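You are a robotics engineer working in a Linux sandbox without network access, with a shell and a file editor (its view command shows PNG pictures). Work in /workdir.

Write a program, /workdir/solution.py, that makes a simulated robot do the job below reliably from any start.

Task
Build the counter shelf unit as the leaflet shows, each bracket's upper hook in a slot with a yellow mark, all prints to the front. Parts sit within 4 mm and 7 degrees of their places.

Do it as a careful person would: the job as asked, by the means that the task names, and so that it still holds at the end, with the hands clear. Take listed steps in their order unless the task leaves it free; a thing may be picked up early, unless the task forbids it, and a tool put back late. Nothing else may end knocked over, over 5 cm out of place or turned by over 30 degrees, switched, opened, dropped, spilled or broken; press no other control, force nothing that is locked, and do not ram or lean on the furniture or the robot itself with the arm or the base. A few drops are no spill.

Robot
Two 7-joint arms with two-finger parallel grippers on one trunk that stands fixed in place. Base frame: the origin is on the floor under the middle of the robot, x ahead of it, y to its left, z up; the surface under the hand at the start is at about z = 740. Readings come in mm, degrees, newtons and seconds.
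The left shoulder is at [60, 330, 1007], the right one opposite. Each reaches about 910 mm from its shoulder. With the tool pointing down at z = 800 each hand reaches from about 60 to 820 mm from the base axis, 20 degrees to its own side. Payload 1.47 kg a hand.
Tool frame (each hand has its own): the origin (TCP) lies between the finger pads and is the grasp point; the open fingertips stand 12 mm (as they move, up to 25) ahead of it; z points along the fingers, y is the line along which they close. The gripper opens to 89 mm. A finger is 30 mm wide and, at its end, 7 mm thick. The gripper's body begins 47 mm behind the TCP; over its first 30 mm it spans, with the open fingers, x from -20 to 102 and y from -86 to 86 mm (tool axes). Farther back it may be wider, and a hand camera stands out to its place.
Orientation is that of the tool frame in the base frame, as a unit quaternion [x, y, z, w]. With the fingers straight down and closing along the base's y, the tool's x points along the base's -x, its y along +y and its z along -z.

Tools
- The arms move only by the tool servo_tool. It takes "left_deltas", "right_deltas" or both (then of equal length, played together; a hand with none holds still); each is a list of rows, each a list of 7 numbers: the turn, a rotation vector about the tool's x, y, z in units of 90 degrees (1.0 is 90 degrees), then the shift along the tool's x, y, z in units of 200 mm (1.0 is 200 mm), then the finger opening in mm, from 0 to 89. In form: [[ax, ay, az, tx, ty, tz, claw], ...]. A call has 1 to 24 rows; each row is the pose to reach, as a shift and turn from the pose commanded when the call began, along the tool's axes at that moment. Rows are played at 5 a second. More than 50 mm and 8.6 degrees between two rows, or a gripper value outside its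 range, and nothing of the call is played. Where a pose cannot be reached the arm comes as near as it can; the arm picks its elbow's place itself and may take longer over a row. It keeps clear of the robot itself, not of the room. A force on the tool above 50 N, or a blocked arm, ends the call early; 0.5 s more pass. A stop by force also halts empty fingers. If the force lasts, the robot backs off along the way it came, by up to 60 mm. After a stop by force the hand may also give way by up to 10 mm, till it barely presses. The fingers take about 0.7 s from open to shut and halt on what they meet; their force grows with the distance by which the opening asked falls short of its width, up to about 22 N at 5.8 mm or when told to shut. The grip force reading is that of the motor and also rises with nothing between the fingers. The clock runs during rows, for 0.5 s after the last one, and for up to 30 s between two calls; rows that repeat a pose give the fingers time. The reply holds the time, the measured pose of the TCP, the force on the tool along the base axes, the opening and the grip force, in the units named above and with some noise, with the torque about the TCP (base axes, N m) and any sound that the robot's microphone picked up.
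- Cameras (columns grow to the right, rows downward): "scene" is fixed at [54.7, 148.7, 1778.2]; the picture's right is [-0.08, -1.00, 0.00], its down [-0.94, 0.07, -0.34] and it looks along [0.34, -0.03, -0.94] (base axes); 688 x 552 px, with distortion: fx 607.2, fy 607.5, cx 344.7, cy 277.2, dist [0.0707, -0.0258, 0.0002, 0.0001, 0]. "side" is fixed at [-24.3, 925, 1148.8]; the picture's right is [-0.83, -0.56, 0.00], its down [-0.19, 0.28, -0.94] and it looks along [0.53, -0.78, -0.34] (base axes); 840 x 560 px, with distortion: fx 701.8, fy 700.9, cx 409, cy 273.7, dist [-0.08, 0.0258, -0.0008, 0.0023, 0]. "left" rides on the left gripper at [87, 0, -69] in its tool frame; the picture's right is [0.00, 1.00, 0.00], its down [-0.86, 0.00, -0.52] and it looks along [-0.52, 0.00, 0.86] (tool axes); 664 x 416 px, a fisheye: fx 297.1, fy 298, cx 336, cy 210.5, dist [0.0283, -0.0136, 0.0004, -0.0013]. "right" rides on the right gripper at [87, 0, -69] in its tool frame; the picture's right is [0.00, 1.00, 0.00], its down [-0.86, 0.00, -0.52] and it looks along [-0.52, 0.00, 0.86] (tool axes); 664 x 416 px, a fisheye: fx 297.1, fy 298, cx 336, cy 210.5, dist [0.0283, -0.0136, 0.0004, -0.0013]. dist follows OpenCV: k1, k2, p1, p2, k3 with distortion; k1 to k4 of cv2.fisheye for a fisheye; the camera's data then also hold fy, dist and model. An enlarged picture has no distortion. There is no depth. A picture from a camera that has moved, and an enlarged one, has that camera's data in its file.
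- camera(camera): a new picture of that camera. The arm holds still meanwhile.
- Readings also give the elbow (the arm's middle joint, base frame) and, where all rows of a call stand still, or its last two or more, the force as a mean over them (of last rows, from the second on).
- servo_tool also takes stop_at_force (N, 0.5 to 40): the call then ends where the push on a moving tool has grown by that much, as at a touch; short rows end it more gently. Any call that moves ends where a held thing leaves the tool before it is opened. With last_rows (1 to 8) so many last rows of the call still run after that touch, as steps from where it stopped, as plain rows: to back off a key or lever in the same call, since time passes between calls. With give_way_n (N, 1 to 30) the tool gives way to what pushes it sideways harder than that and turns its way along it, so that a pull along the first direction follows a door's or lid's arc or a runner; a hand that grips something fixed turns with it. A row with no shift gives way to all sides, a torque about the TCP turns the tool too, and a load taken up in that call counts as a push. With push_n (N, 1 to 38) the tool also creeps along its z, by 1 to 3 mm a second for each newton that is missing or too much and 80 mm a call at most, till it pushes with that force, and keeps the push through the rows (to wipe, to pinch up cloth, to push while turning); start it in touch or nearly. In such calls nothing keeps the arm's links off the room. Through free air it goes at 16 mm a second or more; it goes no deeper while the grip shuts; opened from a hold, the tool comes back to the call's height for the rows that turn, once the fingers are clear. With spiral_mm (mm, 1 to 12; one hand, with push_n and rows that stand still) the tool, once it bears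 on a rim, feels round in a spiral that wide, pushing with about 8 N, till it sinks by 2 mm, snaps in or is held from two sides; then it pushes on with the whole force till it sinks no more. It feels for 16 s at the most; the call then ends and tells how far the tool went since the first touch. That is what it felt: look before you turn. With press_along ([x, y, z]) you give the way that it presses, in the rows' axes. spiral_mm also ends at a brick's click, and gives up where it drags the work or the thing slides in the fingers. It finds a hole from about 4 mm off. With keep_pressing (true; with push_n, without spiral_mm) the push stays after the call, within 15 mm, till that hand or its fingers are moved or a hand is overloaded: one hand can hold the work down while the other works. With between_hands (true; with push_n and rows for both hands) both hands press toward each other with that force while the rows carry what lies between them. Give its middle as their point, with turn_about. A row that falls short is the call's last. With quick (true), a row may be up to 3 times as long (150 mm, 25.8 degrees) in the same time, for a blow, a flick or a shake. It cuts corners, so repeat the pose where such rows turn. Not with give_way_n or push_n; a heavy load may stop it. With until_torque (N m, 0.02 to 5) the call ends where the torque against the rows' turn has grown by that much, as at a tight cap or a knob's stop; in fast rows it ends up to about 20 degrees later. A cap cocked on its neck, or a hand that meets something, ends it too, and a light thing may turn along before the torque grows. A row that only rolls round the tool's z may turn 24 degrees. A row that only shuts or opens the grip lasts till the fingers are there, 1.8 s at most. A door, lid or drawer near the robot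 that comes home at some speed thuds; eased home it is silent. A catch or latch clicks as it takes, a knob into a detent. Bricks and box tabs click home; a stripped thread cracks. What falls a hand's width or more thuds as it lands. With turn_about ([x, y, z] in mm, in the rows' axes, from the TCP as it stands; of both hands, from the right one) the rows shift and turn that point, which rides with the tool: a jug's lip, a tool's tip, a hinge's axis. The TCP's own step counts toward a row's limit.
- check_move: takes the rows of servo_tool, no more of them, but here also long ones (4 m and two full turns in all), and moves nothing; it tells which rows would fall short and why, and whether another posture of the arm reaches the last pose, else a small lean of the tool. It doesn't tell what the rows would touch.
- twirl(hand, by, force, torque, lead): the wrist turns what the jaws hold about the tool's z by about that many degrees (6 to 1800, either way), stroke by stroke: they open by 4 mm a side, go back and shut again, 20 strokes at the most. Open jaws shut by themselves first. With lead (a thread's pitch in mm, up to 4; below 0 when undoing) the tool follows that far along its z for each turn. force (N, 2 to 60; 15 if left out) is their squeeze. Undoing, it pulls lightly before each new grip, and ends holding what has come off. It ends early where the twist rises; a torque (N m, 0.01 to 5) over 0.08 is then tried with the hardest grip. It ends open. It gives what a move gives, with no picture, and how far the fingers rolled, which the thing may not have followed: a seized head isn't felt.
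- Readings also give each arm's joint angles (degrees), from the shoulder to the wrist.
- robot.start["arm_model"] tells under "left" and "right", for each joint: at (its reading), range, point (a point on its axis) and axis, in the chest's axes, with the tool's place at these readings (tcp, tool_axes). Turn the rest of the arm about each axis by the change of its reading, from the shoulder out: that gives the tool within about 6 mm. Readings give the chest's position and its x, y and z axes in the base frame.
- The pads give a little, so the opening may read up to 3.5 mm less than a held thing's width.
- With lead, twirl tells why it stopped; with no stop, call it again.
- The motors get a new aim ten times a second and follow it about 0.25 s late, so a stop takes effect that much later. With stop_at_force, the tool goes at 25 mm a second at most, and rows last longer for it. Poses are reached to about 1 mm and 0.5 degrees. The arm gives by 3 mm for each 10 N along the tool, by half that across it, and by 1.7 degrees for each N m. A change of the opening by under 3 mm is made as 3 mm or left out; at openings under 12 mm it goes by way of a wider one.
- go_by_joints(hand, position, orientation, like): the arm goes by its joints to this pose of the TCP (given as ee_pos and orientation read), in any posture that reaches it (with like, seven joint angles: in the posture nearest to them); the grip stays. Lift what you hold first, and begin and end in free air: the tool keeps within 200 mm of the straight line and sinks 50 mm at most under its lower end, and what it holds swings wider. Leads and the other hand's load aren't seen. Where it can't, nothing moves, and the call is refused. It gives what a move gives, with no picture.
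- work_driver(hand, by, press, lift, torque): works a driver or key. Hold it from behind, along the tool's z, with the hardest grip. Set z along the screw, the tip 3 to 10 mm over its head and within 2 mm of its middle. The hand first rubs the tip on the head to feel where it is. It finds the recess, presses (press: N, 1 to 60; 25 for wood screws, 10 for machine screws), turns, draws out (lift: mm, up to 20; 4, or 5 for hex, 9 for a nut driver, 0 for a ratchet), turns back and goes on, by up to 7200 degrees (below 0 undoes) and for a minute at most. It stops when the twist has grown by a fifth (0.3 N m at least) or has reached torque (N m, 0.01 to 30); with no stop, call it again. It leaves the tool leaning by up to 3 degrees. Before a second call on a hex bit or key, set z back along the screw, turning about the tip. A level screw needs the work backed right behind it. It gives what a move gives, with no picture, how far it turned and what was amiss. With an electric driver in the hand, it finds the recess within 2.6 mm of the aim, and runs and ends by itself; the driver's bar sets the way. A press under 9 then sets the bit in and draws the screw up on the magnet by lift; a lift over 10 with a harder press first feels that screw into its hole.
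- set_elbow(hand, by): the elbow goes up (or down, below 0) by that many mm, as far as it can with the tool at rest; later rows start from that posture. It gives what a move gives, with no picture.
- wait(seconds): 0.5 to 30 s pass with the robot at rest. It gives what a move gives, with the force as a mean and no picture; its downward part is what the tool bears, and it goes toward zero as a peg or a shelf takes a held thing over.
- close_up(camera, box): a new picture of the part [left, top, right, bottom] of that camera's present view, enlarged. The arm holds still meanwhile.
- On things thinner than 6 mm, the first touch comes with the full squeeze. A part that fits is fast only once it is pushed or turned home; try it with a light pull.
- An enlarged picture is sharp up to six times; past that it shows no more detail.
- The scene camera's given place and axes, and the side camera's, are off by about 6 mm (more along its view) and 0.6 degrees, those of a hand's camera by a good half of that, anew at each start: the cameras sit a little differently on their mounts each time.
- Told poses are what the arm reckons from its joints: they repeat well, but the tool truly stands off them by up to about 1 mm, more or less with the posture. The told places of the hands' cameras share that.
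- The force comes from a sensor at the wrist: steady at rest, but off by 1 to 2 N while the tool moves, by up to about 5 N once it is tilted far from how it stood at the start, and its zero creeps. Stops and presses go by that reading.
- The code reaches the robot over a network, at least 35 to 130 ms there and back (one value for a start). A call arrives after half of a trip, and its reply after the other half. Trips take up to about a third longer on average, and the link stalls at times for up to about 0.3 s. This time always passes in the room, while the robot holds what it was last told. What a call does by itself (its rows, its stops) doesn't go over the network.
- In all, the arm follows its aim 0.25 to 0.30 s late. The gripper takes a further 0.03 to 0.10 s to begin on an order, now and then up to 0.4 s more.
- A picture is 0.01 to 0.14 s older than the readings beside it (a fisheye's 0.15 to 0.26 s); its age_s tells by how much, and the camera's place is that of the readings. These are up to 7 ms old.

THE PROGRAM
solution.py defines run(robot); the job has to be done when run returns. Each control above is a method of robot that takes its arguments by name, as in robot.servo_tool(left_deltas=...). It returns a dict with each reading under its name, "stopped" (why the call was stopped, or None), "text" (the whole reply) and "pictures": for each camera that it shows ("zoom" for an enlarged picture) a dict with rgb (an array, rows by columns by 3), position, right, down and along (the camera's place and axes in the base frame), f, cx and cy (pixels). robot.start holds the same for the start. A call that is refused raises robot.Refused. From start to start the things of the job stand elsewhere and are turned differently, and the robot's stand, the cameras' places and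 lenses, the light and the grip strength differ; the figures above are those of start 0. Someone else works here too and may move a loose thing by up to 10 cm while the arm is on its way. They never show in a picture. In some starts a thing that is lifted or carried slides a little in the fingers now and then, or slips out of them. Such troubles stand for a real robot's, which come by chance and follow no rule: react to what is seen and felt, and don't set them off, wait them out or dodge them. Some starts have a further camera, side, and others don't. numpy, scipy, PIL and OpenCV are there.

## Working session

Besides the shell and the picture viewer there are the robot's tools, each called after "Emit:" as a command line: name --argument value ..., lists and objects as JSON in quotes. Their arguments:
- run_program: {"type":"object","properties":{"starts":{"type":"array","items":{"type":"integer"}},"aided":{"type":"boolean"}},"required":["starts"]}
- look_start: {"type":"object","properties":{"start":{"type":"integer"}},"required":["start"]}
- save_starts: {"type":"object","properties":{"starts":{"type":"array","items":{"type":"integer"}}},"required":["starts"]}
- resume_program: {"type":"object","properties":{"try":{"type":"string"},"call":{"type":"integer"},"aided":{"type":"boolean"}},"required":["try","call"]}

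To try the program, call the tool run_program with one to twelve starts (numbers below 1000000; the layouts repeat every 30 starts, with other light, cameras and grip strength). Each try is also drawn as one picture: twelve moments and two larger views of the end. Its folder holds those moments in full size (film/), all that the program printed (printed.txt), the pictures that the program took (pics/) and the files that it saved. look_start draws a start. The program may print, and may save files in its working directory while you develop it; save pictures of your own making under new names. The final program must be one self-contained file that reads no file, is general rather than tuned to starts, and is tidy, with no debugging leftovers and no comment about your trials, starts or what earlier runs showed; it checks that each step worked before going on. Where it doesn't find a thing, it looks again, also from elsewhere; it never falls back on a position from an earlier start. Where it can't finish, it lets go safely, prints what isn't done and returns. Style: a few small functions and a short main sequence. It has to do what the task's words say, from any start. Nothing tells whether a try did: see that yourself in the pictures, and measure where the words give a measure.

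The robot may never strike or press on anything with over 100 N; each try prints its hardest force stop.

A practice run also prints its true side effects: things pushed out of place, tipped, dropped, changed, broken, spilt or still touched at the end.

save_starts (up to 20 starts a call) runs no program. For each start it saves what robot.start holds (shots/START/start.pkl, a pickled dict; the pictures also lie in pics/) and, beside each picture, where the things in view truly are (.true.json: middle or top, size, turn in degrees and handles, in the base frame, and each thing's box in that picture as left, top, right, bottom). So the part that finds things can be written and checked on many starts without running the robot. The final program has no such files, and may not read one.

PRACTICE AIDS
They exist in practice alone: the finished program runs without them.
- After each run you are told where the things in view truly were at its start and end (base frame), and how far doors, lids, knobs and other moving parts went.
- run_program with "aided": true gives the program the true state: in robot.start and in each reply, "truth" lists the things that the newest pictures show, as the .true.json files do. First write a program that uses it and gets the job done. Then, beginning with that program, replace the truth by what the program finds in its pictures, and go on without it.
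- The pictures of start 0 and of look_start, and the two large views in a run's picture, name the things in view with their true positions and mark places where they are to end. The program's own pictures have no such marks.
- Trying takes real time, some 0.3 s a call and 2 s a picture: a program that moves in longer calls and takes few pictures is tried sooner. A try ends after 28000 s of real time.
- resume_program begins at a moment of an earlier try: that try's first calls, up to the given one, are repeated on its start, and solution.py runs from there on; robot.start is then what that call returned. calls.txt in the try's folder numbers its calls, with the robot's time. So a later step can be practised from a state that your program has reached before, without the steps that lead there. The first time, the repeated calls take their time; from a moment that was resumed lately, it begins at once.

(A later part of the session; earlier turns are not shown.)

```bash
cd /workdir && cat src/g_bench.py
```

```text
# ---------------------------------------------------------------- the bench

SURVEY = [(380, -300, 0), (610, -280, 0), (600, -30, 0), (380, -50, 0), (170, -170, 60),
          (380, 460, 0), (610, 430, 0), (610, 170, 0), (380, 200, 0), (170, 130, -60)]
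NEAR_EDGE = np.array([(0, -400, 0), (0, 400, 0)])
GAZES = np.array([pose(rz=side) @ pose(rx=roll) @ tool_pose((0, 0, 0), 0, lean)
                  for side in range(0, 360, 20) for lean in range(-40, 71, 10) for roll in (-30, -15, 0, 15, 30)])


class Bench:
    """The hands, and what is known of the things before them."""

    def __init__(self, robot):
        self.hands = [Hand(robot, "left"), Hand(robot, "right")]
        self.hands[0].mate, self.hands[1].mate = self.hands[::-1]
        self.loose, self.built, self.fixed = [], [], []
        self.area, self.floor, self.outset = NEAR_EDGE, TABLE + POST_TOP, None

    def things(self):
        return self.loose + self.built + self.fixed

    def holder(self):
        return next((hand for hand in self.hands if hand.load), None)

    def missing(self, counts):
        """How many things of each kind are not accounted for."""
        there = [t.kind for t in self.things() + [hand.load for hand in self.hands if hand.load]]
        return {kind: count - there.count(kind) for kind, count in counts.items() if count > there.count(kind)}

    def relief(self, hand=None, without=None):
        """What a hand has to keep clear of; that takes in the other hand while it holds something."""
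        afloat = apply(hand.mate.pose, hand.mate.points()) if hand and hand.mate.load else None
        return Relief([t for t in self.things() if t is not without], self.area, self.floor, afloat)

    def travel(self, hand, goal):
        """Bring a hand through free air to a pose, or as near as it gets; by way of home if its posture hinders it."""
        fresh = goal is hand.home
        for _ in range(2):
            path = route(hand, goal, self.relief(hand))
            sure = len(path) < 4 or hand.can_follow(path)
            if not sure and not fresh:
                self.park(hand)
                path, fresh = route(hand, goal, self.relief(hand)), True
                sure = hand.can_follow(path)
            arrived = hand.play(path) if sure else hand.pick_way(path)
            if hand.stopped:
                raise Trouble("the hand was stopped on its way")
            hand.raise_elbow()
            if arrived:
                break
            print("   short", hand.name, vector(inv(goal) @ hand.pose).round(), hand.joints)  #D

    def withdraw(self, hand, way, least=0):
        """Draw a hand back in a straight line until it is clear."""
        poses = [pose(*way * (least + more)) @ hand.pose for more in range(0, 200, 10)]
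        merit = crowding(hand, poses, hand.points(), self.relief(hand)).clip(1) + 5 * (strain(hand, poses) > 1)
        hand.move(poses[merit.argmin()], 5, stop_at_force=12)

    def park(self, hand):
        if norm(vector(inv(hand.home) @ hand.pose)) > 10:
            self.travel(hand, hand.home)
            self.unwind(hand)

    def unwind(self, hand):
        """Get an arm that has wound itself up back into its usual posture, by stages if need be."""
        for attempt in range(200):
            off = np.subtract(hand.POSTURE, hand.joints)
            if np.abs(off).max() < (10 if attempt else 75):
                break
            joints = hand.joints + off * (RANDOM.choice([0, 0.3, 0.6, 1], 7) if attempt % 3 else 1)
            path = np.array([hand.reckon(stage) for stage in np.linspace(hand.joints, joints, 20)])
            aloft = gaps(path[2:, :3, 3], box((150, 650), 800, (1060, 1550))[None]).max() < 0
            if aloft and not crowding(hand, path[2:], hand.points(), self.relief(hand)).any():
                print("  unwind", hand.name, hand.joints, joints.round())  #D
                hand.swing(joints)

    def retreat(self):
        """Draw both hands back from whatever they are at and park them, an empty one first."""
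        hands = sorted(self.hands, key=lambda hand: (bool(hand.load), -hand.pose[2, 3]))
        for hand in hands:
            self.withdraw(hand, -hand.pose[:3, 2] if hand.mate.load else UP)
        for hand in hands:
            self.park(hand)

    def go(self, hand, goal):
        """Travel, with the other hand out of the way."""
        self.park(hand.mate)
        self.travel(hand, goal)

    def overview(self, shift=0.0):
        """Pictures of the table from above, each taken by the free hand that gets there more easily."""
        views = []
        for x, y, side in SURVEY:
            goal = tool_pose((x - abs(shift) / 2, y + shift, 1160), side, 25)
            hand = min(self.hands, key=lambda h: (bool(h.load), -h.side * y))
            if hand.side * y > 0 or strain(hand, goal)[0] < 0.9:
                hand.claw = 89.0
                self.go(hand, goal)
                views.append(hand.look())
        return views

    def gaze(self, hand, target, azimuth, slope, side=None, mate_path=None):
        """An easy pose whose camera sees a point from about the given direction, or None."""
        relief, points = self.relief(), hand.points()
        for steeper, far in sorted(itertools.product((0, 10, 20, 30), (280, 340, 410, 480)), key=lambda c: 8 * c[0] + c[1]):
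            back = (pose(rz=azimuth) @ pose(ry=-min(slope + steeper, 88)))[:3, 0]
            sight = -back @ GAZES[:, :3, :3] @ CAMERA[:3, :3]
            framed = (np.abs(sight[:, 0]) < 0.45) & (sight[:, 1] > -0.4) & (sight[:, 1] < 0.03) & (sight[:, 2] > 0)
            poses, sight = GAZES[framed], sight[framed]
            poses[:, :3, 3] = target + far * back - poses[:, :3, :3] @ CAMERA[:3, 3]
            turn, effort = poses[:, :3, 0] @ (hand.pose if side is None else pose(rz=side))[:3, 0], strain(hand, poses)
            cost = 2 * effort + (3 if side is not None else 0.5) * (1 - turn) + poses[:, 2, 2] - 6 * sight[:, 2]
            good = (effort < 0.8) & (np.abs(hand.posture(poses)[4]) < 160)
            good &= arm_gap(hand, poses, hand.mate.home if mate_path is None else mate_path) > 240
            best = poses[good][np.argsort(cost[good])[:25]]
            best = best[crowding(hand, best, points, relief) == 0] if len(best) else best
            if len(best):
                return best[0]
        return None

    def close_ups(self, thing):
        """Close-ups of a thing by the nearer free hand: from its two sides, and a third if it does not rest as usual."""
        hand = min(self.hands, key=lambda h: (bool(h.load), norm(thing.middle() - h.shoulder) - 60 * h.side))
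        count, margin, share = (2, 0, 0.15) if at_rest(thing) else (3, 15, 0.5)
        goals = (self.gaze(hand, thing.middle(), heading(thing.pose[:3, 1]) + turn, slope)
                 for slope in (50, 72) for turn in (20, 200, -70, 110, -30, 150))
        shares = {goal.tobytes(): (hand.view(goal).sees(face(thing), hiders(thing, self.things())).mean(), goal)
                  for goal in goals if goal is not None}
        views = []
        for _, goal in sorted(shares.values(), key=lambda option: -min(option[0], share))[:count]:
            self.go(hand, goal)
            views.append(hand.look(thing.corners(margin)))
        if not views:
            raise Lost(f"the {thing.kind} cannot be looked at")
        return views

    def peer(self, hand, thing, focus, asides=(45, 80)):
        """Close-ups of a thing near some points, from either side of where the hand is, without turning it."""
        start, relief, points = hand.pose, self.relief(hand), hand.points()
        along = unit(np.cross(UP - 0.3 * start[:3, 2], start[:3, 1]))
        axes = np.transpose([along, start[:3, 1], np.cross(start[:3, 1], along)])
        edges = apply(thing.pose, thing.shape.edges.mean(1))
        edges = edges[np.all((edges > focus.min(0) - 1) & (edges < focus.max(0) + 1), 1)][::3]

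        def merit(tool):
            view = hand.view(tool)
            seen = view.sees(edges, [thing, *hiders(thing, self.things())]).mean()
            return seen / norm(view.camera()[:3, 3] - focus.mean(0)) / (1 + norm(tool[:3, 3] - start[:3, 3]) / 300)

        views = []
        for side in SIDES:
            shifts = itertools.product((-130, -65, 0, 65), np.multiply(asides, side), (0, 40, 90))
            poses = np.array([pose(*axes @ shift) @ start for shift in shifts])
            poses = poses[(strain(hand, poses) < 1) & (crowding(hand, poses, points, relief) <= 1)]
            self.travel(hand, max(poses, key=merit, default=start))
            views.append(hand.look(focus))
        self.travel(hand, start)
        return views

    def post_watcher(self, hand, path):
        """Bring the other hand to where it sees, from the side of one finger, what a hand holds along a path."""
        watcher, loads = hand.mate, [Thing(hand.load.kind, tool @ hand.load.pose) for tool in path]
        target = np.mean([load.middle() for load in loads], 0)

        def merit(tool):
            view = watcher.view(tool)
            seen = [view.sees(apply(load.pose, load.shape.edges[::5, 0]), [load, *self.things()]).mean() for load in loads]
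            ray = view.camera()[:3, 3] - target
            return np.mean(seen) * (0.3 + abs(unit(ray) @ hand.pose[:3, 1])) / np.sqrt(norm(ray))

        azimuths = heading(hand.pose[:3, 1]) + np.array([-65, -45, -22, 0, 22, 45, 65]) + RANDOM.uniform(-8, 8)
        poses = [self.gaze(watcher, target, azimuth, 30, mate_path=path) for azimuth in (*azimuths, *azimuths + 180)]
        poses = [tool for tool in poses if tool is not None]
        if poses:
            self.travel(watcher, max(poses, key=merit))


def find_base(views):
    """The base, or None.  It is judged by each picture alone, since the cameras' seats may not be known yet."""
    def merit(base):
        return np.mean([fit(base, [view], [], leeway(base, 4, 2)).match for view in nearest_views(views, base, 5)])

    best = sorted(find_resting(views, "base", 1, []), key=lambda found: -found[0])[:5]
    score, base = max(((merit(base), base) for _, base in best), key=lambda found: found[0], default=(0, None))
    return base if score > FOUND else None


def follow_base(bench, views):
    """If the base has been moved, so has whatever is built on it."""
    base, posts = bench.built[0], bench.built[1:3]
    if bench.built[3:] and all(fit(post, nearest_views(views, post, 5), hiders(post, bench.built), leeway(post, 1, 1)).match > FOUND
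                               for post in posts):
        return
    found = fit(base, nearest_views(views, base, 5), bench.built[1:], leeway(base, 4, 2))
    if found.match < FOUND and (guess := find_base(views)) and distance(guess, base) < 180:
        move = guess.pose @ inv(base.pose)
        riders = [Thing(t.kind, move @ t.pose) for t in bench.built[1:]]
        found = fit(guess, nearest_views(views, guess, 5), riders, leeway(guess, 2, 1))
    if found.match > FOUND and distance(found, base) > 4:
        move = found.pose @ inv(base.pose)
        for thing in bench.built:
            thing.pose = move @ thing.pose


def count_parts(bench, views, seat):
    """Keep the loose things that the views still show and look for the rest; once work is on at a seat, anywhere."""
    follow_base(bench, views)
    for thing in list(bench.loose):
        found = fit(thing, nearest_views(views, thing, 5), hiders(thing, bench.things()), leeway(thing, 2, 1))
        if not thing.match or found.match < 0.38 or distance(found, thing) > 6:
            bench.loose.remove(thing)
            print("   gone", thing.kind, found.match, distance(found, thing))  #D
    for kind, count in bench.missing({**RACKS, **PARTS}).items():
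        found = find_resting(views, kind, count, bench.things())
        if seat and kind in PARTS:
            found += find_strays(views, kind, count, bench.things(), bench.outset)
        if seat and kind == seat.kind:
            part = seat.seen(nearest_views(views, seat.filled(), 5), bench.things())
            found += [(part.match + 0.1, part)]
        bench.loose += best_apart(found, count, bench.loose + bench.built)
    bench.area = np.vstack([bench.area, *(t.corners() for t in bench.built + bench.loose if t.kind not in RACKS)])
    bench.floor = TABLE + POST_TOP * ("upright" in bench.missing(PARTS))
    print([(t.kind[:3], round(t.match, 2), *t.middle().round().astype(int).tolist()) for t in bench.things()], bench.missing(PARTS))  #D


def look_round(bench, views, seat=None):
    """Count the parts, with more pictures from other places as long as any are missing."""
    for shift in np.array([0, 70, -70]) + (RANDOM.uniform(-25, 25) if seat else 0):
        if shift or not views:
            views += bench.overview(shift)
        count_parts(bench, views, seat)
        if not bench.missing(PARTS):
            break


def seat_camera(bench, hand, views):
    """Learn how a camera sits on its hand by looking at the base from all round."""
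    base = Thing("base", bench.built[0].pose)
    views = [view for view in views if view.hand is hand and view.sees(base.corners(), []).all()]
    away = heading(base.middle() - hand.shoulder)
    for spin, azimuth in ((-130, -150), (-45, -100), (45, 100), (130, 150)):
        goal = bench.gaze(hand, base.middle(), away + azimuth, 65, away + spin)
        if goal is not None:
            bench.go(hand, goal)
            views.append(hand.look(base.corners()))
    calibrate(hand, base, views, bench.loose)
    bench.built[0].pose = base.pose


def take_stock(bench):
    """Find the base, the leaflet and every part: roughly at first, and anew once the cameras' seats are known."""
    for hand in bench.hands:
        hand.shift((0, 0, 1130 - hand.pose[2, 3]))
    views = []
    for shift in (0, 70, -70):
        views += bench.overview(shift)
        if base := find_base(views):
            break
    else:
        raise Trouble("the base is not to be seen")
    bench.built = [base]
    count_parts(bench, views, None)
    bench.fixed = [find_leaflet(views, base, bench.things())]
    for hand in bench.hands:
        seat_camera(bench, hand, views)
    bench.loose, bench.area = [], NEAR_EDGE
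    look_round(bench, views)
    bench.fixed = [find_leaflet(views, base, bench.built + bench.loose)]
    bench.outset = views[:len(SURVEY)], [Thing(t.kind, t.pose) for t in bench.things()]
```

```bash
cd /workdir && cat src/h_grasp.py
```

```text
# ---------------------------------------------------------------- grasps and seats

class Grasp:
    """Fingers that straddle a part from a point on its border, their lowest corner that deep.

    They may come at it rolled about their width; the part then swings into line as they shut."""

    def __init__(self, border, depth, side, lean, width, play, cost=0.0, roll=0):
        tip = border @ tool_pose((0, 0, 15 * abs(np.sin(np.radians(lean))) - depth), side, lean)
        self.pose, self.depth, self.width = tip @ pose(z=-fingertip(width)), depth, width
        self.aim = tip @ pose(z=-depth / 2, rx=roll) @ pose(z=depth / 2 - fingertip(width))
        self.wedge = depth * abs(np.sin(np.radians(roll)))
        self.claw, self.cost = min(round(width + play + self.wedge), 89), cost + abs(lean) / 25 + abs(roll) / 15


@functools.cache
def grasps_from_above(kind):
    """The grasps with which a part is best set into its place."""
    top = SHAPES[kind].bounds[1, 2]
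    if kind == "upright":
        return [Grasp(pose(z=top), 48, side, lean, 34 if side % 180 else 20, 26, 0.5 * bool(side % 180))
                for side in (0, 90, 180, 270) for lean in range(-30, 61, 10)]
    if kind == "shelf":
        return [Grasp(pose(0, y, 30), 14, side, lean, 80, 9, -y / 20)
                for y in (0, -8, -15) for side in (90, 270) for lean in range(-20, 21, 5)]
    depths, middle, shifts, steepest = {
        "fence": ([13], 0, (0, 20, 45), 20), "divider": ([19], 0, (0, 10), 40), "bracket": ([20], -48, (0, 12), 40),
        "panel": ([38, 29, 20, 14], 0, (0, 20, 40, 55, 66), 45), "header": ([38], 0, (0, 20, 40, 60), 40)}[kind]
    return sound(kind, [Grasp(pose(middle + x, 0, top), depth, side, lean, 4 if kind == "header" else 3, 13 if depths[0] < 25 else 20,
                              abs(x) / 25 + (depths[0] - depth) / 6)
                        for depth in depths for x in {*shifts, *np.negative(shifts)} for side in (0, 180)
                        for lean in range(-steepest, steepest + 1, 5)])


@functools.cache
def grasps_anyhow(kind):
    """Further grasps for a part that lies down: across its width, and round any stretch of its border."""
    if kind == "shelf":
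        return []
    if kind == "upright":
        return [Grasp(pose(z=z, rz=turn) @ pose(y=-10, rx=90), 19, side, lean, 20 if turn % 180 else 34, 20, abs(z - 116) / 60, roll)
                for z in (70, 116, 160) for turn in range(0, 360, 90) for side in (90, 270)
                for lean in (-30, 0, 30) for roll in (-25, 0, 25)]
    (x0, y0, z0), (x1, y1, z1) = SHAPES[kind].boxes[0] if kind == "header" else SHAPES[kind].bounds
    middle, half, thick = pose((x0 + x1) / 2, 0, (z0 + z1) / 2), np.array([x1 - x0, z1 - z0]) / 2, y1 - y0
    grasps = []
    for edge in range(4):
        length, reach = half if edge % 2 == 0 else half[::-1]
        axes = middle @ pose(ry=90 * edge)
        outline = apply(inv(axes), SHAPES[kind].edges[:, 0])
        for x in np.linspace(12 - length, length - 12, int(length / 8) + 1) if reach < 36 else ():
            across = outline[np.abs(outline[:, 0] - x) < 15, 2]
            centre, width = axes @ pose(x, 0, (across.min() + across.max()) / 2), round(np.ptp(across), 1)
            grasps += [Grasp(centre @ pose(rz=over) @ pose(y=y0, rx=90), thick, 0, 0, width, 12, abs(x) / 60 + abs(2 * reach - width) / 8)
                       for over in (0, 180)]
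        for x, depth, side, lean, roll in itertools.product(np.linspace(-length, length, int(length / 15) + 2), (14, 26), (0, 180),
                                                           (-45, -20, 0, 20, 45), (-45, -25, 0, 25, 45)):
            grasps.append(Grasp(axes @ pose(x, 0, reach), depth, side, lean, thick, 14, abs(x) / 90 + (26 - depth) / 12, roll))
    return sound(kind, grasps)


def sound(kind, grasps):
    """Those grasps in which the pads get a good hold and the rest of the hand stays clear of the part."""
    body = skin(SHAPES[kind].boxes, 5)
    return [grasp for grasp in grasps if purchase(kind, inv(grasp.pose)) > 200
            and gaps(apply(inv(grasp.aim), body), np.vstack([BODY, finger_boxes(grasp.claw)])).min() > 3]


@functools.cache
def face_points(kind):
    return skin(SHAPES[kind].boxes, 3)


def purchase(kind, load):
    """About how many square mm of a part, given in the tool's frame, lie between the pads."""
    x, _, z = apply(load, face_points(kind)).T
    return 4 * np.sum((np.abs(x) < 15) & (np.abs(z - 7) < 18.5))


def symmetries(kind):
    """The ways round in which a part is just the same."""
    return flips(kind) if kind in ("panel", "divider") else [np.eye(4)]


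class Seat:
    """A part's place: a pose over one carrier or between two.

    The way in lists x, y, z and cant from that pose: where the hand waits, the mouth, any corners, and the end.
    It ends a little below home, to be felt, or above it if the part is to slide down the rest by itself."""

    SPREADS = {"base": (1.5, 1.5, 0.8, 0.1, 0.1, 0.4), "upright": (1.2, 1.2, 0.8, 0.5, 0.5, 1.2), "shelf": (2, 2, 2, 1.5, 0.6, 0.7),
               "panel": (1.5, 1.5, 3, 0.6, 0.6, 0.5), "header": (2, 2, 3, 1.5, 1, 0.6), "bracket": (1.5, 1.5, 3, 2, 2, 3),
               "fence": (2, 1.5, 3, 2, 1, 0.6), "divider": (2, 1.5, 3, 2, 2, 1.5)}

    def __init__(self, name, carriers, offset, way, height=0.0):
        self.name, self.kind, self.carriers, self.offset, self.height = name, name.split()[-1], carriers, offset, height
        self.way, self.part = np.array(way, float), None
        self.end = np.array([0, 0, max(way[-1][2], 0), 0])

    def pose(self):
        points = [apply(t.pose, (0, 0, self.height)) for t in self.carriers]
        along = points[1] - points[0] if len(points) > 1 else self.carriers[0].pose[:3, 0]
        return pose(*np.mean(points, 0), rz=heading(along)) @ self.offset

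    def filled(self):
        return Thing(self.kind, self.pose())

    def seen(self, views, things):
        """The part in the seat as the views show it, with no match at all if it is not home."""
        found = fit(self.filled(), views, hiders(self.filled(), things), self.SPREADS[self.kind])
        note(self.filled(), found, views, "seated")  #D
        found.match *= bool(np.all(np.abs(vector(inv(self.pose()) @ found.pose)) < (6, 4, 4, 6, 4, 4)))
        return found

    def tool(self, load, stop):
        """The tool's pose that brings a load, given in the tool's frame, to a stop on the way."""
        return self.pose() @ pose(*stop[:3], ry=stop[3]) @ inv(load)

    def reached(self, hand):
        """The shift from the seat at which the hand holds its load."""
        return apply(inv(self.pose()), hand.held()[0].pose[:3, 3])

    def nudge(self, hand, by, step, force):
        """Shift the load along the seat's axes; False if it meets something."""
        return hand.shift(self.pose()[:3, :3] @ by, step, stop_at_force=force)

    def focus(self, carrier):
        """The corners of the space in which the part meets a carrier."""
        if carrier.kind == "upright":
            return apply(carrier.pose, list(itertools.product((-25, 25), (-25, 25), (self.height - 50, self.height + 15))))
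        return self.filled().corners(25)


# ---------------------------------------------------------------- choosing hands and grasps

def burden(hand, poses, claw, relief):
    """The cost of holding the hand at these poses: high if it only just can, infinite if it cannot."""
    if (effort := strain(hand, poses).max()) > 1.08 or (tight := crowding(hand, poses, bare_hand(claw), relief).max()) == 4:
        return np.inf
    spin, broken = np.abs(hand.posture(poses)[4]).max(), crowding(hand, poses, bare_hand(claw, 45), relief).max()
    shun = sum(5 * np.exp(-norm(vector(inv(bad) @ poses[0]) / [90, 90, 90, 20, 20, 20]) ** 2) for bad in hand.shunned)
    return 3 * effort ** 3 + (0, 0.2, 1.5, 9, 9)[broken] + max(0, spin - 150) / 30 + shun + 20 * (effort > 1 or tight == 3)


def taking_cost(hand, part, grasp, relief):
    tool = part.pose @ grasp.aim
    if tool[2, 2] > -0.1:
        return np.inf
    sag = (norm((part.middle() - tool[:3, 3])[:2]) / 45) ** 3 * (part.kind == "upright")
    return grasp.cost + sag + burden(hand, [tool, tool @ pose(z=-30), tool @ pose(z=-70), pose(z=70) @ tool], grasp.claw, relief)


def setting_cost(hand, seat, load, claw, relief):
    """The cost of setting a load, given in the tool's frame, and that load named the better way round for it."""
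    def cost(named):
        poses = [seat.tool(named, stop) for stop in (seat.end, *seat.way[:-1], (0, 0, 45, 0))]
        return burden(hand, poses, claw, relief) if poses[0][2, 2] < 0.1 else np.inf

    return min(((cost(load @ turn), load @ turn) for turn in symmetries(seat.kind)), key=lambda option: option[0])


def settings(bench, seat):
    """For each hand, the grasps from above with which it can set a part, cheapest first."""
    relief = bench.relief()
    costs = {hand: [(setting_cost(hand, seat, inv(grasp.pose), grasp.claw, relief)[0], grasp) for grasp in grasps_from_above(seat.kind)]
             for hand in bench.hands}
    return {hand: sorted((c for c in options if c[0] < np.inf), key=lambda c: c[0] + c[1].cost) for hand, options in costs.items()}


def takeovers(kind, load, claw, options):
    """Of grasps with their costs, those that leave room for a hand that holds the load; with the load named to suit."""
    giver = np.vstack([BODY, finger_boxes(claw)])
    for (cost, grasp), turn in itertools.product(options, symmetries(kind)):
        tool = load @ turn @ grasp.pose
        if tool[2, 2] < 0.53 and norm(tool[:3, 3]) > 30:
            passes = (pose(z=ahead) @ tool @ pose(z=-back) for ahead, back in ((0, 0), (0, 25), (0, 55), (25, 0), (55, 0)))
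            if all(gaps(apply(place, bare_hand(grasp.claw, -1)), giver).min() > 5 for place in passes):
                yield cost + grasp.cost, grasp, load @ turn


def meeting(giver, tool, claw, relief):
    """An easy pose for the giver, at which the other hand can come to a pose in the giver's frame; None if there is none."""
    poses = np.tile(np.eye(4), (4000, 1, 1))
    poses[:, :3, :3], poses[:, :3, 3] = Rotation.random(4000, RANDOM).as_matrix(), RANDOM.uniform((330, -90, 1000), (540, 90, 1200), (4000, 3))
    arms = (giver, poses), (giver.mate, poses @ tool), (giver.mate, poses @ tool @ pose(z=-130))
    costs = sum(strain(hand, path) + (np.abs(hand.posture(path)[4]) / 150) ** 4 + 0.5 * path[:, 2, 2] for hand, path in arms)
    heels = [(path @ pose(z=-247))[:, 1, 3] for _, path in arms]
    for k in np.argsort(costs + 9 * (giver.side * (heels[0] - heels[1]) < 200))[:60]:
        if all(strain(hand, path[k])[0] < 0.8 and not crowding(hand, path[k], points, relief)[0]
               for (hand, path), points in zip(arms, (giver.points(), *[np.vstack([bare_hand(claw), 2 * LIMB])] * 2))):
            return poses[k]
    return None


def onward_cost(hand, seat, grasp, relief, options):
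    """The cost of getting a part from a grasp into its seat: directly, or by way of the other hand."""
    load = inv(grasp.pose)
    twice = 8 if grasps_anyhow(seat.kind) else np.inf
    handed = next(takeovers(seat.kind, load, grasp.claw, options[hand.mate][:150]), (twice,))[0] + 4
    return min(handed, setting_cost(hand, seat, load, grasp.claw, relief)[0] + 2)


def choose(bench, seat):
    """The part, hand and grasp that get a seat filled most easily.  A part that has fallen goes first."""
    options, plans, whole = settings(bench, seat), [], bench.relief()
    if not any(options.values()):
        raise Trouble(f"the place of the {seat.name} is out of reach")
    for part in sorted((t for t in bench.loose if t.kind == seat.kind), key=at_rest):
        relief, extra = bench.relief(without=part), 30 * at_rest(part)
        plans += [(extra + cost + taking_cost(hand, part, grasp, relief), part, hand, grasp)
                  for hand in bench.hands for cost, grasp in options[hand]]
        if min((plan[0] for plan in plans), default=np.inf) > extra + 12:
            takes = [(taking_cost(hand, part, grasp, relief), hand, grasp)
                     for hand in bench.hands for grasp in grasps_from_above(seat.kind) + grasps_anyhow(seat.kind)]
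            plans += [(extra + cost + onward_cost(hand, seat, grasp, whole, options), part, hand, grasp)
                      for cost, hand, grasp in sorted(takes, key=lambda take: take[0])[:25] if cost < np.inf]
    cost, *plan = min(plans, key=lambda plan: plan[0], default=(np.inf,))
    if cost == np.inf:
        raise Lost(f"no {seat.kind} is within reach")
    print(" plan", plan[1].name, round(cost, 1), vector(plan[2].pose), plan[2].claw, plan[2].wedge)  #D
    return plan


def slides(part, relief):
    """The level shifts that are open to a plate that lies down, shortest first, each with the pose in which it then lies flat."""
    normal, middle, points = part.pose[:3, 1] * np.sign(part.pose[2, 1]), part.middle(), face(part)
    flat = pose(*middle, *unit(np.cross(normal, UP)) * np.degrees(np.arccos(min(normal[2], 1)))) @ pose(*-middle) @ part.pose
    shifts = np.array([[far * pose(rz=way)[:3, 0] for way in range(0, 360, 15)] for far in range(0, 220, 5)])
    tracks = points + (shifts - np.multiply.outer(shifts @ normal / normal[2], UP))[:, :, None]
    hits = (relief.headroom(tracks.clip((0, -np.inf, TABLE)))[0] < -2.5).sum(-1)
    free = np.logical_and.accumulate(hits <= hits[0] + 1) & (middle[0] + shifts[..., 0] > relief.brink + 15)
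    points, core = face(Thing(part.kind, flat)), middle + skin([box(8, 8, 0)])
    for shift in shifts[2::2][free[2::2]]:
        ground = middle[2] - relief.headroom(core + shift)[0].max()
        if middle[2] - relief.headroom(points + shift)[0].min() < ground + 2:
            yield shift, Thing(part.kind, pose(*shift[:2], ground + 1.5 - middle[2]) @ flat)


def choose_press(bench, part, shift, relief):
    """The cost, hand and tool pose with which shut fingertips draw a plate along most easily."""
    length, plans = np.ptp(part.shape.bounds[:, 0]), []
    for hand, x, side, lean in itertools.product(bench.hands, length * np.linspace(-0.35, 0.35, 5), range(0, 360, 90), (-25, 0, 25)):
        press = Grasp(pose(*part.middle() + x * part.pose[:3, 0] + 4 * UP), 0, heading(part.pose[:3, 0]) + side, lean, 0, 0, abs(x) / 30)
        poses = [pose(*share * shift + up * UP) @ press.pose for share, up in ((0, 0), (0, 60), (0.3, 0), (0.6, 0), (1, 0), (1, 60))]
        plans.append((press.cost + burden(hand, poses, 0, relief), hand, press.pose))
    return min(plans, key=lambda plan: plan[0])


def choose_slide(bench, part):
    """For a fallen plate that is hard to grip where it lies: hand, tool pose, shift and outcome of a slide that helps; or None."""
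    def gripping(thing, grasps):
        return min(taking_cost(hand, thing, grasp, relief) for hand in bench.hands for grasp in grasps)

    if at_rest(part) or part.kind in ("upright", "shelf") or abs(part.pose[2, 1]) < 0.65:
        return None
    relief, grasps, plan = bench.relief(without=part), grasps_anyhow(part.kind), None
    flatwise = [g for g in grasps if abs(g.aim[1, 2]) > 0.7 and g.depth < 20 and np.abs(g.aim[:3, 0]).max() > 0.99]
    best = gripping(part, grasps + grasps_from_above(part.kind)) - 7
    for shift, outcome in slides(part, relief):
        if norm(shift) / 30 < best and (cost := norm(shift) / 30 + gripping(outcome, flatwise)) < best:
            effort, *press = choose_press(bench, part, shift, relief)
            if cost + effort / 4 < best:
                best, plan = cost + effort / 4, (*press, shift, outcome.pose)
    print(" slide", round(best, 1), plan and (plan[0].name, vector(plan[1]), plan[2], vector(plan[3])))  #D
    return plan


def choose_takeover(bench, giver, seat):
    """A grasp for the other hand to set the part with or to give it back with, the load named to suit, and the meeting; or None."""
    options, relief = settings(bench, seat), bench.relief()

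    def with_return():
        for grasp in sorted((g for g in grasps_anyhow(seat.kind) + grasps_from_above(seat.kind) if not g.wedge), key=lambda g: g.cost):
            for _, _, load in takeovers(seat.kind, giver.load.pose, giver.grasp.claw, [(0, grasp)]):
                if onward_cost(giver.mate, seat, grasp, relief, options) < 12:
                    yield 0, grasp, load

    for _, grasp, load in itertools.chain(takeovers(seat.kind, giver.load.pose, giver.grasp.claw, options[giver.mate]), with_return()):
        place = meeting(giver, load @ grasp.pose, grasp.claw, relief)
        if place is not None:
            return grasp, load, place
    return None
```

```bash
cd /workdir && cat src/i_work.py src/j_job.py
```

```text
# ---------------------------------------------------------------- taking and setting

def refit(thing, views, others, spread):
    """Move a thing to where the views show it, if they take in its place at all."""
    found = fit(thing, views, others, spread)
    note(thing, found, views)  #D
    if 0 < found.match < FOUND:
        thing.match = 0.0
        raise Lost(f"the {thing.kind} is not where it was")
    thing.pose = found.pose


def right_way_round(part, turns, views, others, spread):
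    """Of the part turned in several ways, the one that suits the views and has its print where it belongs."""
    guesses = [Thing(part.kind, part.pose @ turn) for turn in turns]
    fits = [fit(guess, views, others, spread(guess)) for guess in guesses]
    print("  inspect", part.kind, [(round(t.match, 2), round(float(printed(t, views, others)), 2)) for t in fits])  #D
    return max(fits, key=lambda t: credit(t, views, others) + printed(t, views, others) + 0.02 * (t is fits[0]))


def inspect(bench, part):
    """Look at a loose part from both sides and settle which way round it is."""
    views, others, turns = bench.close_ups(part), hiders(part, bench.things()), flips(part.kind)
    if not at_rest(part):
        part.pose = puzzle_out(part, views, others, 12).pose
    if at_rest(part):
        turns = turns[:len(turns) // 2]
    elif len(symmetries(part.kind)) > 1:
        turns = [max(turns, key=lambda turn: (part.pose @ turn)[2, 2])]
    part.pose = right_way_round(part, turns, views, others, lambda t: leeway(t, 4, 10 if t.kind == "upright" else 2)).pose
    refit(part, views, others, leeway(part, 1, 1))
    if part.kind == "upright":
        part.marks = yellowness(part, views, others)
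    part.inspected = True


def seize(bench, hand, part, grasp):
    """Bring the fingers round a part and shut them.  Gives the part's pose in the tool's frame."""
    def tool(back):
        return part.pose @ grasp.aim @ pose(z=-back)

    hand.claw, hand.grasp, others = grasp.claw, grasp, hiders(part, bench.things())
    bench.travel(hand, tool(70))
    refit(part, bench.peer(hand, part, part.corners()), others, leeway(part, 3, 1.5))
    hand.close_in(tool(grasp.depth + 15))
    refit(Thing(part.kind, part.pose), [hand.look(part.corners())], others, leeway(part, 0.7, 0.5))
    if hand.move(tool(4), 4, stop_at_force=6):
        hand.move(tool(-6 if grasp.depth < 10 else 0), 2, stop_at_force=5)
    if norm(apply(inv(hand.pose), tool(0)[:3, 3]).clip((-9, -9, 0))) > 4:
        let_go(bench, hand, -hand.pose[:3, 2])
        raise Trouble(f"the fingers did not get round the {part.kind}")
    if hand.stopped and grasp.depth > 10:
        hand.move(hand.pose @ pose(z=fingertip(grasp.claw) - fingertip(grasp.width) - 1))
    hand.grip(0)
    off = vector(inv(hand.pose) @ tool(0)) * [1, 0, 1, 0, 1, 0]
    print("  gripped", hand.opening, hand.force, off)  #D
    if not -min(4, grasp.width / 2) < hand.opening - grasp.width < min(3, grasp.width / 2) + grasp.wedge:
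        part.match = 0.0
        let_go(bench, hand, -hand.pose[:3, 2])
        raise Lost(f"the {part.kind} is not between the fingers")
    return pose(*off) @ inv(grasp.pose)


def take(bench, hand, part, grasp):
    """Grip a loose part and lift it out.  One that had fallen has to be looked at again in the hand."""
    bench.park(hand.mate)
    held = seize(bench, hand, part, grasp)
    bench.loose.remove(part)
    hand.load, part.inspected, part.pose = part, at_rest(part) or not grasps_anyhow(part.kind), held
    rises = [pose(z=up) @ hand.pose for up in range(50, 320, 15)]
    clear = rises[np.argmax(crowding(hand, rises, apply(held, skin(part.shape.boxes)), bench.relief()) < 3)]
    if not hand.move(clear, 4, stop_at_force=12) and hand.stopped:
        let_go(bench, hand, -hand.pose[:3, 2])
        raise Lost(f"the {part.kind} did not come along")


def slide(bench, part):
    """If a fallen plate is hard to grip, draw it under the fingertips to a better spot.  Tells whether it did."""
    if not (plan := choose_slide(bench, part)):
        return False
    hand, tool, shift, outcome = plan
    hand.claw, legs = 0.0, int(norm(shift) / 40) + 1
    hand.shunned.append(tool)
    bench.go(hand, pose(z=60) @ tool)
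    hand.close_in(pose(z=25) @ tool)
    hand.shift((0, 0, -45), 2, stop_at_force=3)
    for _ in range(legs):
        hand.shift(shift / legs, 4, push_n=4, press_along=(-hand.pose[2, :3]).tolist(), stop_at_force=15)
    print("  slid", (hand.pose - tool)[:3, 3], hand.force)  #D
    part.pose = outcome
    bench.withdraw(hand, UP, 50)
    inspect(bench, part)
    return True


def let_go(bench, hand, way):
    hand.load = None
    hand.grip(hand.grasp.claw)
    bench.withdraw(hand, way, hand.grasp.depth + 25)


def slack(hand, stiff):
    """How far a load may have slid in the fingers, in its own axes; stiff is what the pads allow."""
    pinched = np.abs(hand.load.pose[1, :3]) > 0.7
    return np.r_[np.where(pinched, stiff, 1.6), np.where(pinched, 0.9, 0.7 * stiff)]


def in_fingers(hand, views):
    """What a hand holds as the views show it: slid a little or, failing that, swung round between the pads."""
    found, spread = locate(hand.held()[0], views, [], slack(hand, 0.6)), slack(hand, 0.6)
    if found.match < FOUND:
        guesses = [Thing(found.kind, hand.pose @ pose(z=10, ry=angle) @ pose(z=-10) @ hand.load.pose) for angle in range(-90, 91, 10)]
        found = max((fit(guess, views, [], 5 * spread) for guess in guesses), key=lambda t: credit(t, views, []))
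    return found


def hand_over(bench, giver, seat):
    """Let the other hand look at the part and, if it has to be held otherwise, take it over."""
    if not (plan := choose_takeover(bench, giver, seat)):
        lay_down(bench, giver)
        raise Lost(f"the {seat.kind} has to be taken anew")
    taker, (grasp, giver.load.pose, place) = giver.mate, plan
    bench.go(giver, place)
    taker.claw, part = grasp.claw, giver.held()[0]
    bench.travel(taker, part.pose @ grasp.pose @ pose(z=-130))
    views = bench.peer(taker, part, part.corners(25), (80, 120))
    turns = flips(part.kind)[:4 if part.kind in ("fence", "bracket") else 1]
    found = right_way_round(in_fingers(giver, views), turns, views, [], lambda t: leeway(t, 1, 1))
    note(part, found, views, "shown")  #D
    if found.match < FOUND:
        raise Trouble(f"the {part.kind} is not to be seen in the fingers")
    giver.load.pose, giver.load.inspected = inv(giver.pose) @ found.pose, True
    fitting = [load for _, _, load in takeovers(part.kind, giver.load.pose, giver.grasp.claw, [(0, grasp)])]
    as_thought = norm(found.corners() - part.corners(), axis=1).max() < 35 and fitting and np.allclose(fitting[0], giver.load.pose)
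    if as_thought and not ready(bench, giver, seat):
        giver.load.pose = seize(bench, taker, found, grasp)
        taker.load = giver.load
        let_go(bench, giver, -giver.pose[:3, 2])


def watch(bench, hand, seat):
    """See with the other hand how the part lies in the fingers, against its carriers; whether it has slid or turned."""
    part, things = hand.held()[0], bench.things()
    view = hand.mate.look(np.vstack([part.corners(8), *map(seat.focus, seat.carriers)]))
    fits = [fit(c, [view], [part, *hiders(c, things)], (2, 2, 2, 0.05, 0.05, 0.05)) for c in seat.carriers]
    for c, found in zip(seat.carriers, fits):  #D
        note(c, found, [view], "ref")  #D
    errors = [found.middle() - c.middle() for c, found in zip(seat.carriers, fits) if found.match > FOUND]
    view.tool = pose(*-np.sum(errors, 0) / len(errors)) @ view.tool if errors else view.tool
    found = locate(part, [view], things, slack(hand, 0.03))
    note(part, found, [view], "held")  #D
    hand.load.inspected = not 0 < found.match < FOUND - 0.07
    moved = found.match > FOUND and norm(found.corners() - part.corners(), axis=1).max() > 1.6
    if moved:
        hand.load.pose = inv(hand.pose) @ found.pose
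    return moved


def ready(bench, hand, seat):
    """Whether the hand holds its part firmly, in a known way, and so that it can set it."""
    cost, _ = setting_cost(hand, seat, hand.load.pose, hand.grasp.claw, bench.relief())
    return hand.load.inspected and cost < np.inf and purchase(seat.kind, hand.load.pose) > 120


def line_up(hand, seat):
    """Close in on the mouth of a seat in short steps, each of which takes out some of the sideways error."""
    mouth, out = seat.way[1, :3], unit(seat.way[0, :3] - seat.way[1, :3])
    hand.close_in(seat.tool(hand.load.pose, seat.way[1] + np.r_[14 * out, 0]), hand.load.pose[:3, 3])
    for gap in (10, 7, 4.5, 2, 0):
        off = mouth + gap * out - seat.reached(hand)
        if not seat.nudge(hand, 0.45 * off + 0.55 * (off @ out) * out, 1.5, 2.5):
            break
    print("   at", seat.reached(hand))  #D


def advance(hand, seat, last, stop):
    """Bring the load along one leg of a seat's way.  Where it meets a rim, tap round for the gap."""
    def left():
        return (stop[:3] - seat.reached(hand)) @ way

    way = unit(stop[:3] - last[:3])
    across, least, taps = np.linalg.svd(way[None])[2][1:], np.inf, 0
    while left() > 0 and taps < 8:
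        if seat.nudge(hand, way * min(left(), 13), 1.0, 2.5) and left() > 1.5:
            seat.nudge(hand, way * left(), 4 if left() > 40 else 1.5, 5)
        print("  felt", stop, "at", seat.reached(hand), hand.force)  #D
        if left() < 3.5 - min(stop[2], 0):
            break
        if left() < least - 2.5:
            least, middle, taps = left(), seat.reached(hand), 0
        taps += 1
        aside = 0.8 * taps ** 0.5 * np.array([np.cos(2.4 * taps), np.sin(2.4 * taps)])
        seat.nudge(hand, -2 * way, 2, 7)
        seat.nudge(hand, (aside + across @ (middle - seat.reached(hand))) @ across, 2, 4)
    return taps < 8


def feel_in(hand, seat):
    """Follow the seat's way in by touch, as far as the load goes."""
    for last, stop in zip(seat.way[1:], seat.way[2:]):
        if stop[3] != last[3]:
            pivot = seat.pose() @ pose(*seat.reached(hand))
            hand.move(pivot @ pose(ry=stop[3] - last[3]) @ inv(pivot) @ hand.pose, stop_at_force=7)
        if not advance(hand, seat, last, stop):
            break


def draw_out(hand, seat):
    for last, stop in zip(seat.way[::-1], seat.way[-2::-1]):
        advance(hand, seat, last, stop)


def put(bench, hand, seat):
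    """Set what the hand holds into its seat, and let go only once it is seen to be home."""
    hand.load.pose = setting_cost(hand, seat, hand.load.pose, hand.grasp.claw, bench.relief())[1]
    bench.go(hand, seat.tool(hand.load.pose, seat.way[0]))
    for carrier in seat.carriers:
        refit(carrier, bench.peer(hand, carrier, seat.focus(carrier)), hiders(carrier, bench.things()), Seat.SPREADS[carrier.kind])
    bench.post_watcher(hand, [seat.tool(hand.load.pose, stop) for stop in seat.way[[0, 1, -1]]])
    for _ in range(4):
        watch(bench, hand, seat)
        if not ready(bench, hand, seat):
            raise Trouble(f"the {seat.kind} has slid too far in the fingers")
        line_up(hand, seat)
        if not watch(bench, hand, seat):
            feel_in(hand, seat)
            watch(bench, hand, seat)
            if np.all(np.abs(seat.reached(hand) - seat.end[:3]) < (4, 4, 3.5)):
                break
        draw_out(hand, seat)
    else:
        raise Trouble(f"the {seat.name} does not go in")
    part, part.pose = hand.load, seat.pose()
    bench.loose.append(part)
    let_go(bench, hand, UP)
    bench.park(hand.mate)
    if not accept(bench, seat, part, bench.peer(hand, part, part.corners())):
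        raise Lost(f"the {seat.name} is not in its place")


def accept(bench, seat, part, views):
    """Count a loose part as built in if the views show it home in the seat."""
    found = seat.seen(views, [t for t in bench.things() if t is not part])
    if found.match > FOUND:
        seat.part, part.pose = part, found.pose
        bench.loose.remove(part)
        bench.built.append(part)
    return seat.part is not None


def fetch(bench, seat):
    """Get a part for the seat into a hand, looked over and held so that it can be set."""
    for part in [t for t in bench.loose if t.kind == seat.kind] * 3:
        if not bench.holder():
            slide(bench, part)
    while not bench.holder():
        part, hand, grasp = choose(bench, seat)
        if part.inspected or at_rest(part) and len(symmetries(part.kind)) > 1:
            take(bench, hand, part, grasp)
        else:
            inspect(bench, part)
    for _ in range(5):
        if ready(bench, bench.holder(), seat):
            return bench.holder()
        hand_over(bench, bench.holder(), seat)
    raise Trouble(f"the {seat.kind} is not held so that it can be set")


def draw_near(bench):
    """If the base stands too far off for the hands, drag it nearer by its front channel, as far as there is room."""
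    def remoteness(shift):
        return min(norm((apply(base.pose, (side * POST, 0, 0)) + shift - hand.shoulder)[:2]) for hand in bench.hands for side in SIDES)

    def cost(hand, grasp):
        return taking_cost(hand, base, grasp, relief) + taking_cost(hand, Thing("base", pose(*shift) @ base.pose), grasp, relief)

    base, relief = bench.built[0], Relief(bench.loose + bench.fixed, bench.area, TABLE, None)
    track = np.linspace(0.4, 1, 4)[:, None, None]
    footprint = apply(base.pose, skin([box(129, (-118, 20), (12, 12))], 3))
    shifts = [s for s in np.mgrid[-120:1:5, -60:61:5, :1].reshape(3, -1).T if relief.crowding(footprint + track * s).max() <= 2]
    shift = min(shifts, key=lambda s: max(remoteness(s), 600) + 0.2 * norm(s), default=np.zeros(3))
    if remoteness(0) > max(640, remoteness(shift) + 12):
        grasps = [Grasp(pose(0, -104.9, 34.8), 12, side, lean, 10.3, 12) for side in (0, 180) for lean in range(-30, 31, 10)]
        hand, grasp = min(itertools.product(bench.hands, grasps), key=lambda plan: cost(*plan))
        bench.park(hand.mate)
        seize(bench, hand, base, grasp)
        hand.shift(shift + 4 * unit(shift), 6, stop_at_force=38)
        print("  dragged", shift, hand.pose[:3, 3], hand.force, hand.opening)  #D
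        hand.shift(-4 * unit(shift))
        let_go(bench, hand, UP)
        for thing in bench.built:
            thing.pose = pose(*shift) @ thing.pose
        follow_base(bench, bench.overview())
        print("  base", vector(base.pose))  #D


def recover(bench, seat, trouble):
    """Draw the hands back after a trouble.  If something has gone astray, find out where everything is now."""
    for hand in bench.hands:
        hand.shunned += [] if isinstance(trouble, Lost) else [hand.pose]
    bench.retreat()
    if isinstance(trouble, Lost):
        look_round(bench, [], seat)
        for part in [t for t in bench.loose if t.kind == seat.kind and not at_rest(t)]:
            if not (distance(part, seat.filled()) < 10 and accept(bench, seat, part, bench.close_ups(part))):
                inspect(bench, part)


def fill(bench, seat):
    """Fill a seat; after any trouble, recover and try again."""
    trouble = None
    for hand in bench.hands:
        hand.shunned = []
    for _ in range(8):
        try:
            if trouble:
                recover(bench, seat, trouble)
            if len(bench.built) <= 3 and not bench.holder():
                draw_near(bench)
            if not seat.part:
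                put(bench, fetch(bench, seat), seat)
            if trouble and bench.missing(PARTS):
                look_round(bench, [])
            return
        except Trouble as caught:
            print(f"{seat.name}: {caught}")
            trouble = caught
    raise Trouble(f"the {seat.name} could not be set")


def lay_down(bench, hand):
    """Lower what a hand holds onto a free spot of the table and let go of it."""
    low = apply(hand.pose, hand.points())[:, 2].min()
    relief, start = bench.relief(hand), frame((0, 0, hand.pose[2, 3] - low + TABLE + 26), hand.pose[:3, :3].T)
    spots = RANDOM.uniform((relief.brink + 50, -400, 0, 0, 0, -180), (750, 560, 0, 0, 0, 180), (6000, 6))
    poses = np.array([pose(*spot) @ start for spot in spots])
    poses = poses[(strain(hand, poses) < 0.9) & (np.abs(hand.posture(poses)[4]) < 175)]
    bench.go(hand, poses[np.argmin([crowding(hand, tool, hand.points(), relief) + strain(hand, tool) for tool in poses])])
    hand.shift((0, 0, -60), 3, stop_at_force=4)
    let_go(bench, hand, UP)

# ---------------------------------------------------------------- the job

def marked_slots(bench, posts):
    """The heights of the two slots with a yellow mark.  If these have not shown yet, the uprights are looked at again."""
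    for post in (None, *posts):
        if post:
            post.marks = yellowness(post, bench.close_ups(post), hiders(post, bench.things()))
        marked = SLOTS[np.maximum(posts[0].marks, posts[1].marks) > 0.7]
        if len(marked) == 2:
            return marked
    raise Trouble("the two yellow marks are not to be seen")


def leaflet(bench):
    """The seats in the leaflet's order; each is worked out once those before it are filled."""
    def drop(depth):
        return [(0, 0, depth + 28, 0), (0, 0, depth + 3, 0), (0, 0, -4, 0)]

    base = bench.built[0]
    sockets = [Seat(f"{name} upright", [base], pose(side * POST, 0, FLOOR), drop(35))
               for side, name in zip(SIDES, ("left", "right"))]
    yield from sockets
    yield Seat("bottom fence", [base], pose(0, -104.9, 23), drop(12))
    posts = [seat.part for seat in sockets]
    for name, depth, end in (("lower", 197, 20), ("upper", 100, -4)):
        way = [(0, 0, depth + up, 1.6) for up in (30, 6, -20)] + [(0, 0, end, 0)]
        yield Seat(f"{name} panel", posts, pose(z=-depth), way, POST_TOP)
    for name, slot in zip(("lower", "upper"), marked_slots(bench, posts)):
        for side, post in zip(("left", "right"), posts):
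            way = [(-38, 0, 7.4, 0), (-12, 0, 7.4, 0), (1.2, 0, 7.4, 0), (1.2, 0, -4, 0)]
            yield Seat(f"{name} {side} bracket", [post], pose(0, -10, 5.8, rz=90), way, slot)
        shelf = Seat(f"{name} shelf", posts, pose(0, -57.7, -6.2), [(0, -20, 38, 0), (0, 0, 15, 0), (0, 0, -4, 0)], slot)
        yield shelf
        yield Seat(f"{name} fence", [shelf.part], pose(0, -40.9, 17.4), drop(13))
        for side, x in (("left", -35), ("right", 35)):
            yield Seat(f"{name} {side} divider", [shelf.part], pose(x, 2.5, 18, rz=90), drop(12))
    yield Seat("header", posts, pose(z=-12), drop(12), POST_TOP)


def stand_down(bench):
    """Lay down what is still held and take the hands away."""
    try:
        bench.retreat()
        if bench.holder():
            lay_down(bench, bench.holder())
            bench.retreat()
    except Trouble as trouble:
        print(f"The hands could not be cleared: {trouble}.")


def run(robot):
    bench = Bench(robot)
    begin(bench)  #D
    try:
        take_stock(bench)
        for seat in leaflet(bench):
            mark(bench, seat)  #D
            fill(bench, seat)
        print("The shelf unit is built.")
    except Trouble as trouble:
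        left = collections.Counter(PARTS) - collections.Counter(t.kind for t in bench.built)
        print(f"Not done, as {trouble}. Still to be set: {', '.join(f'{n} x {kind}' for kind, n in left.items())}.")
    stand_down(bench)
```

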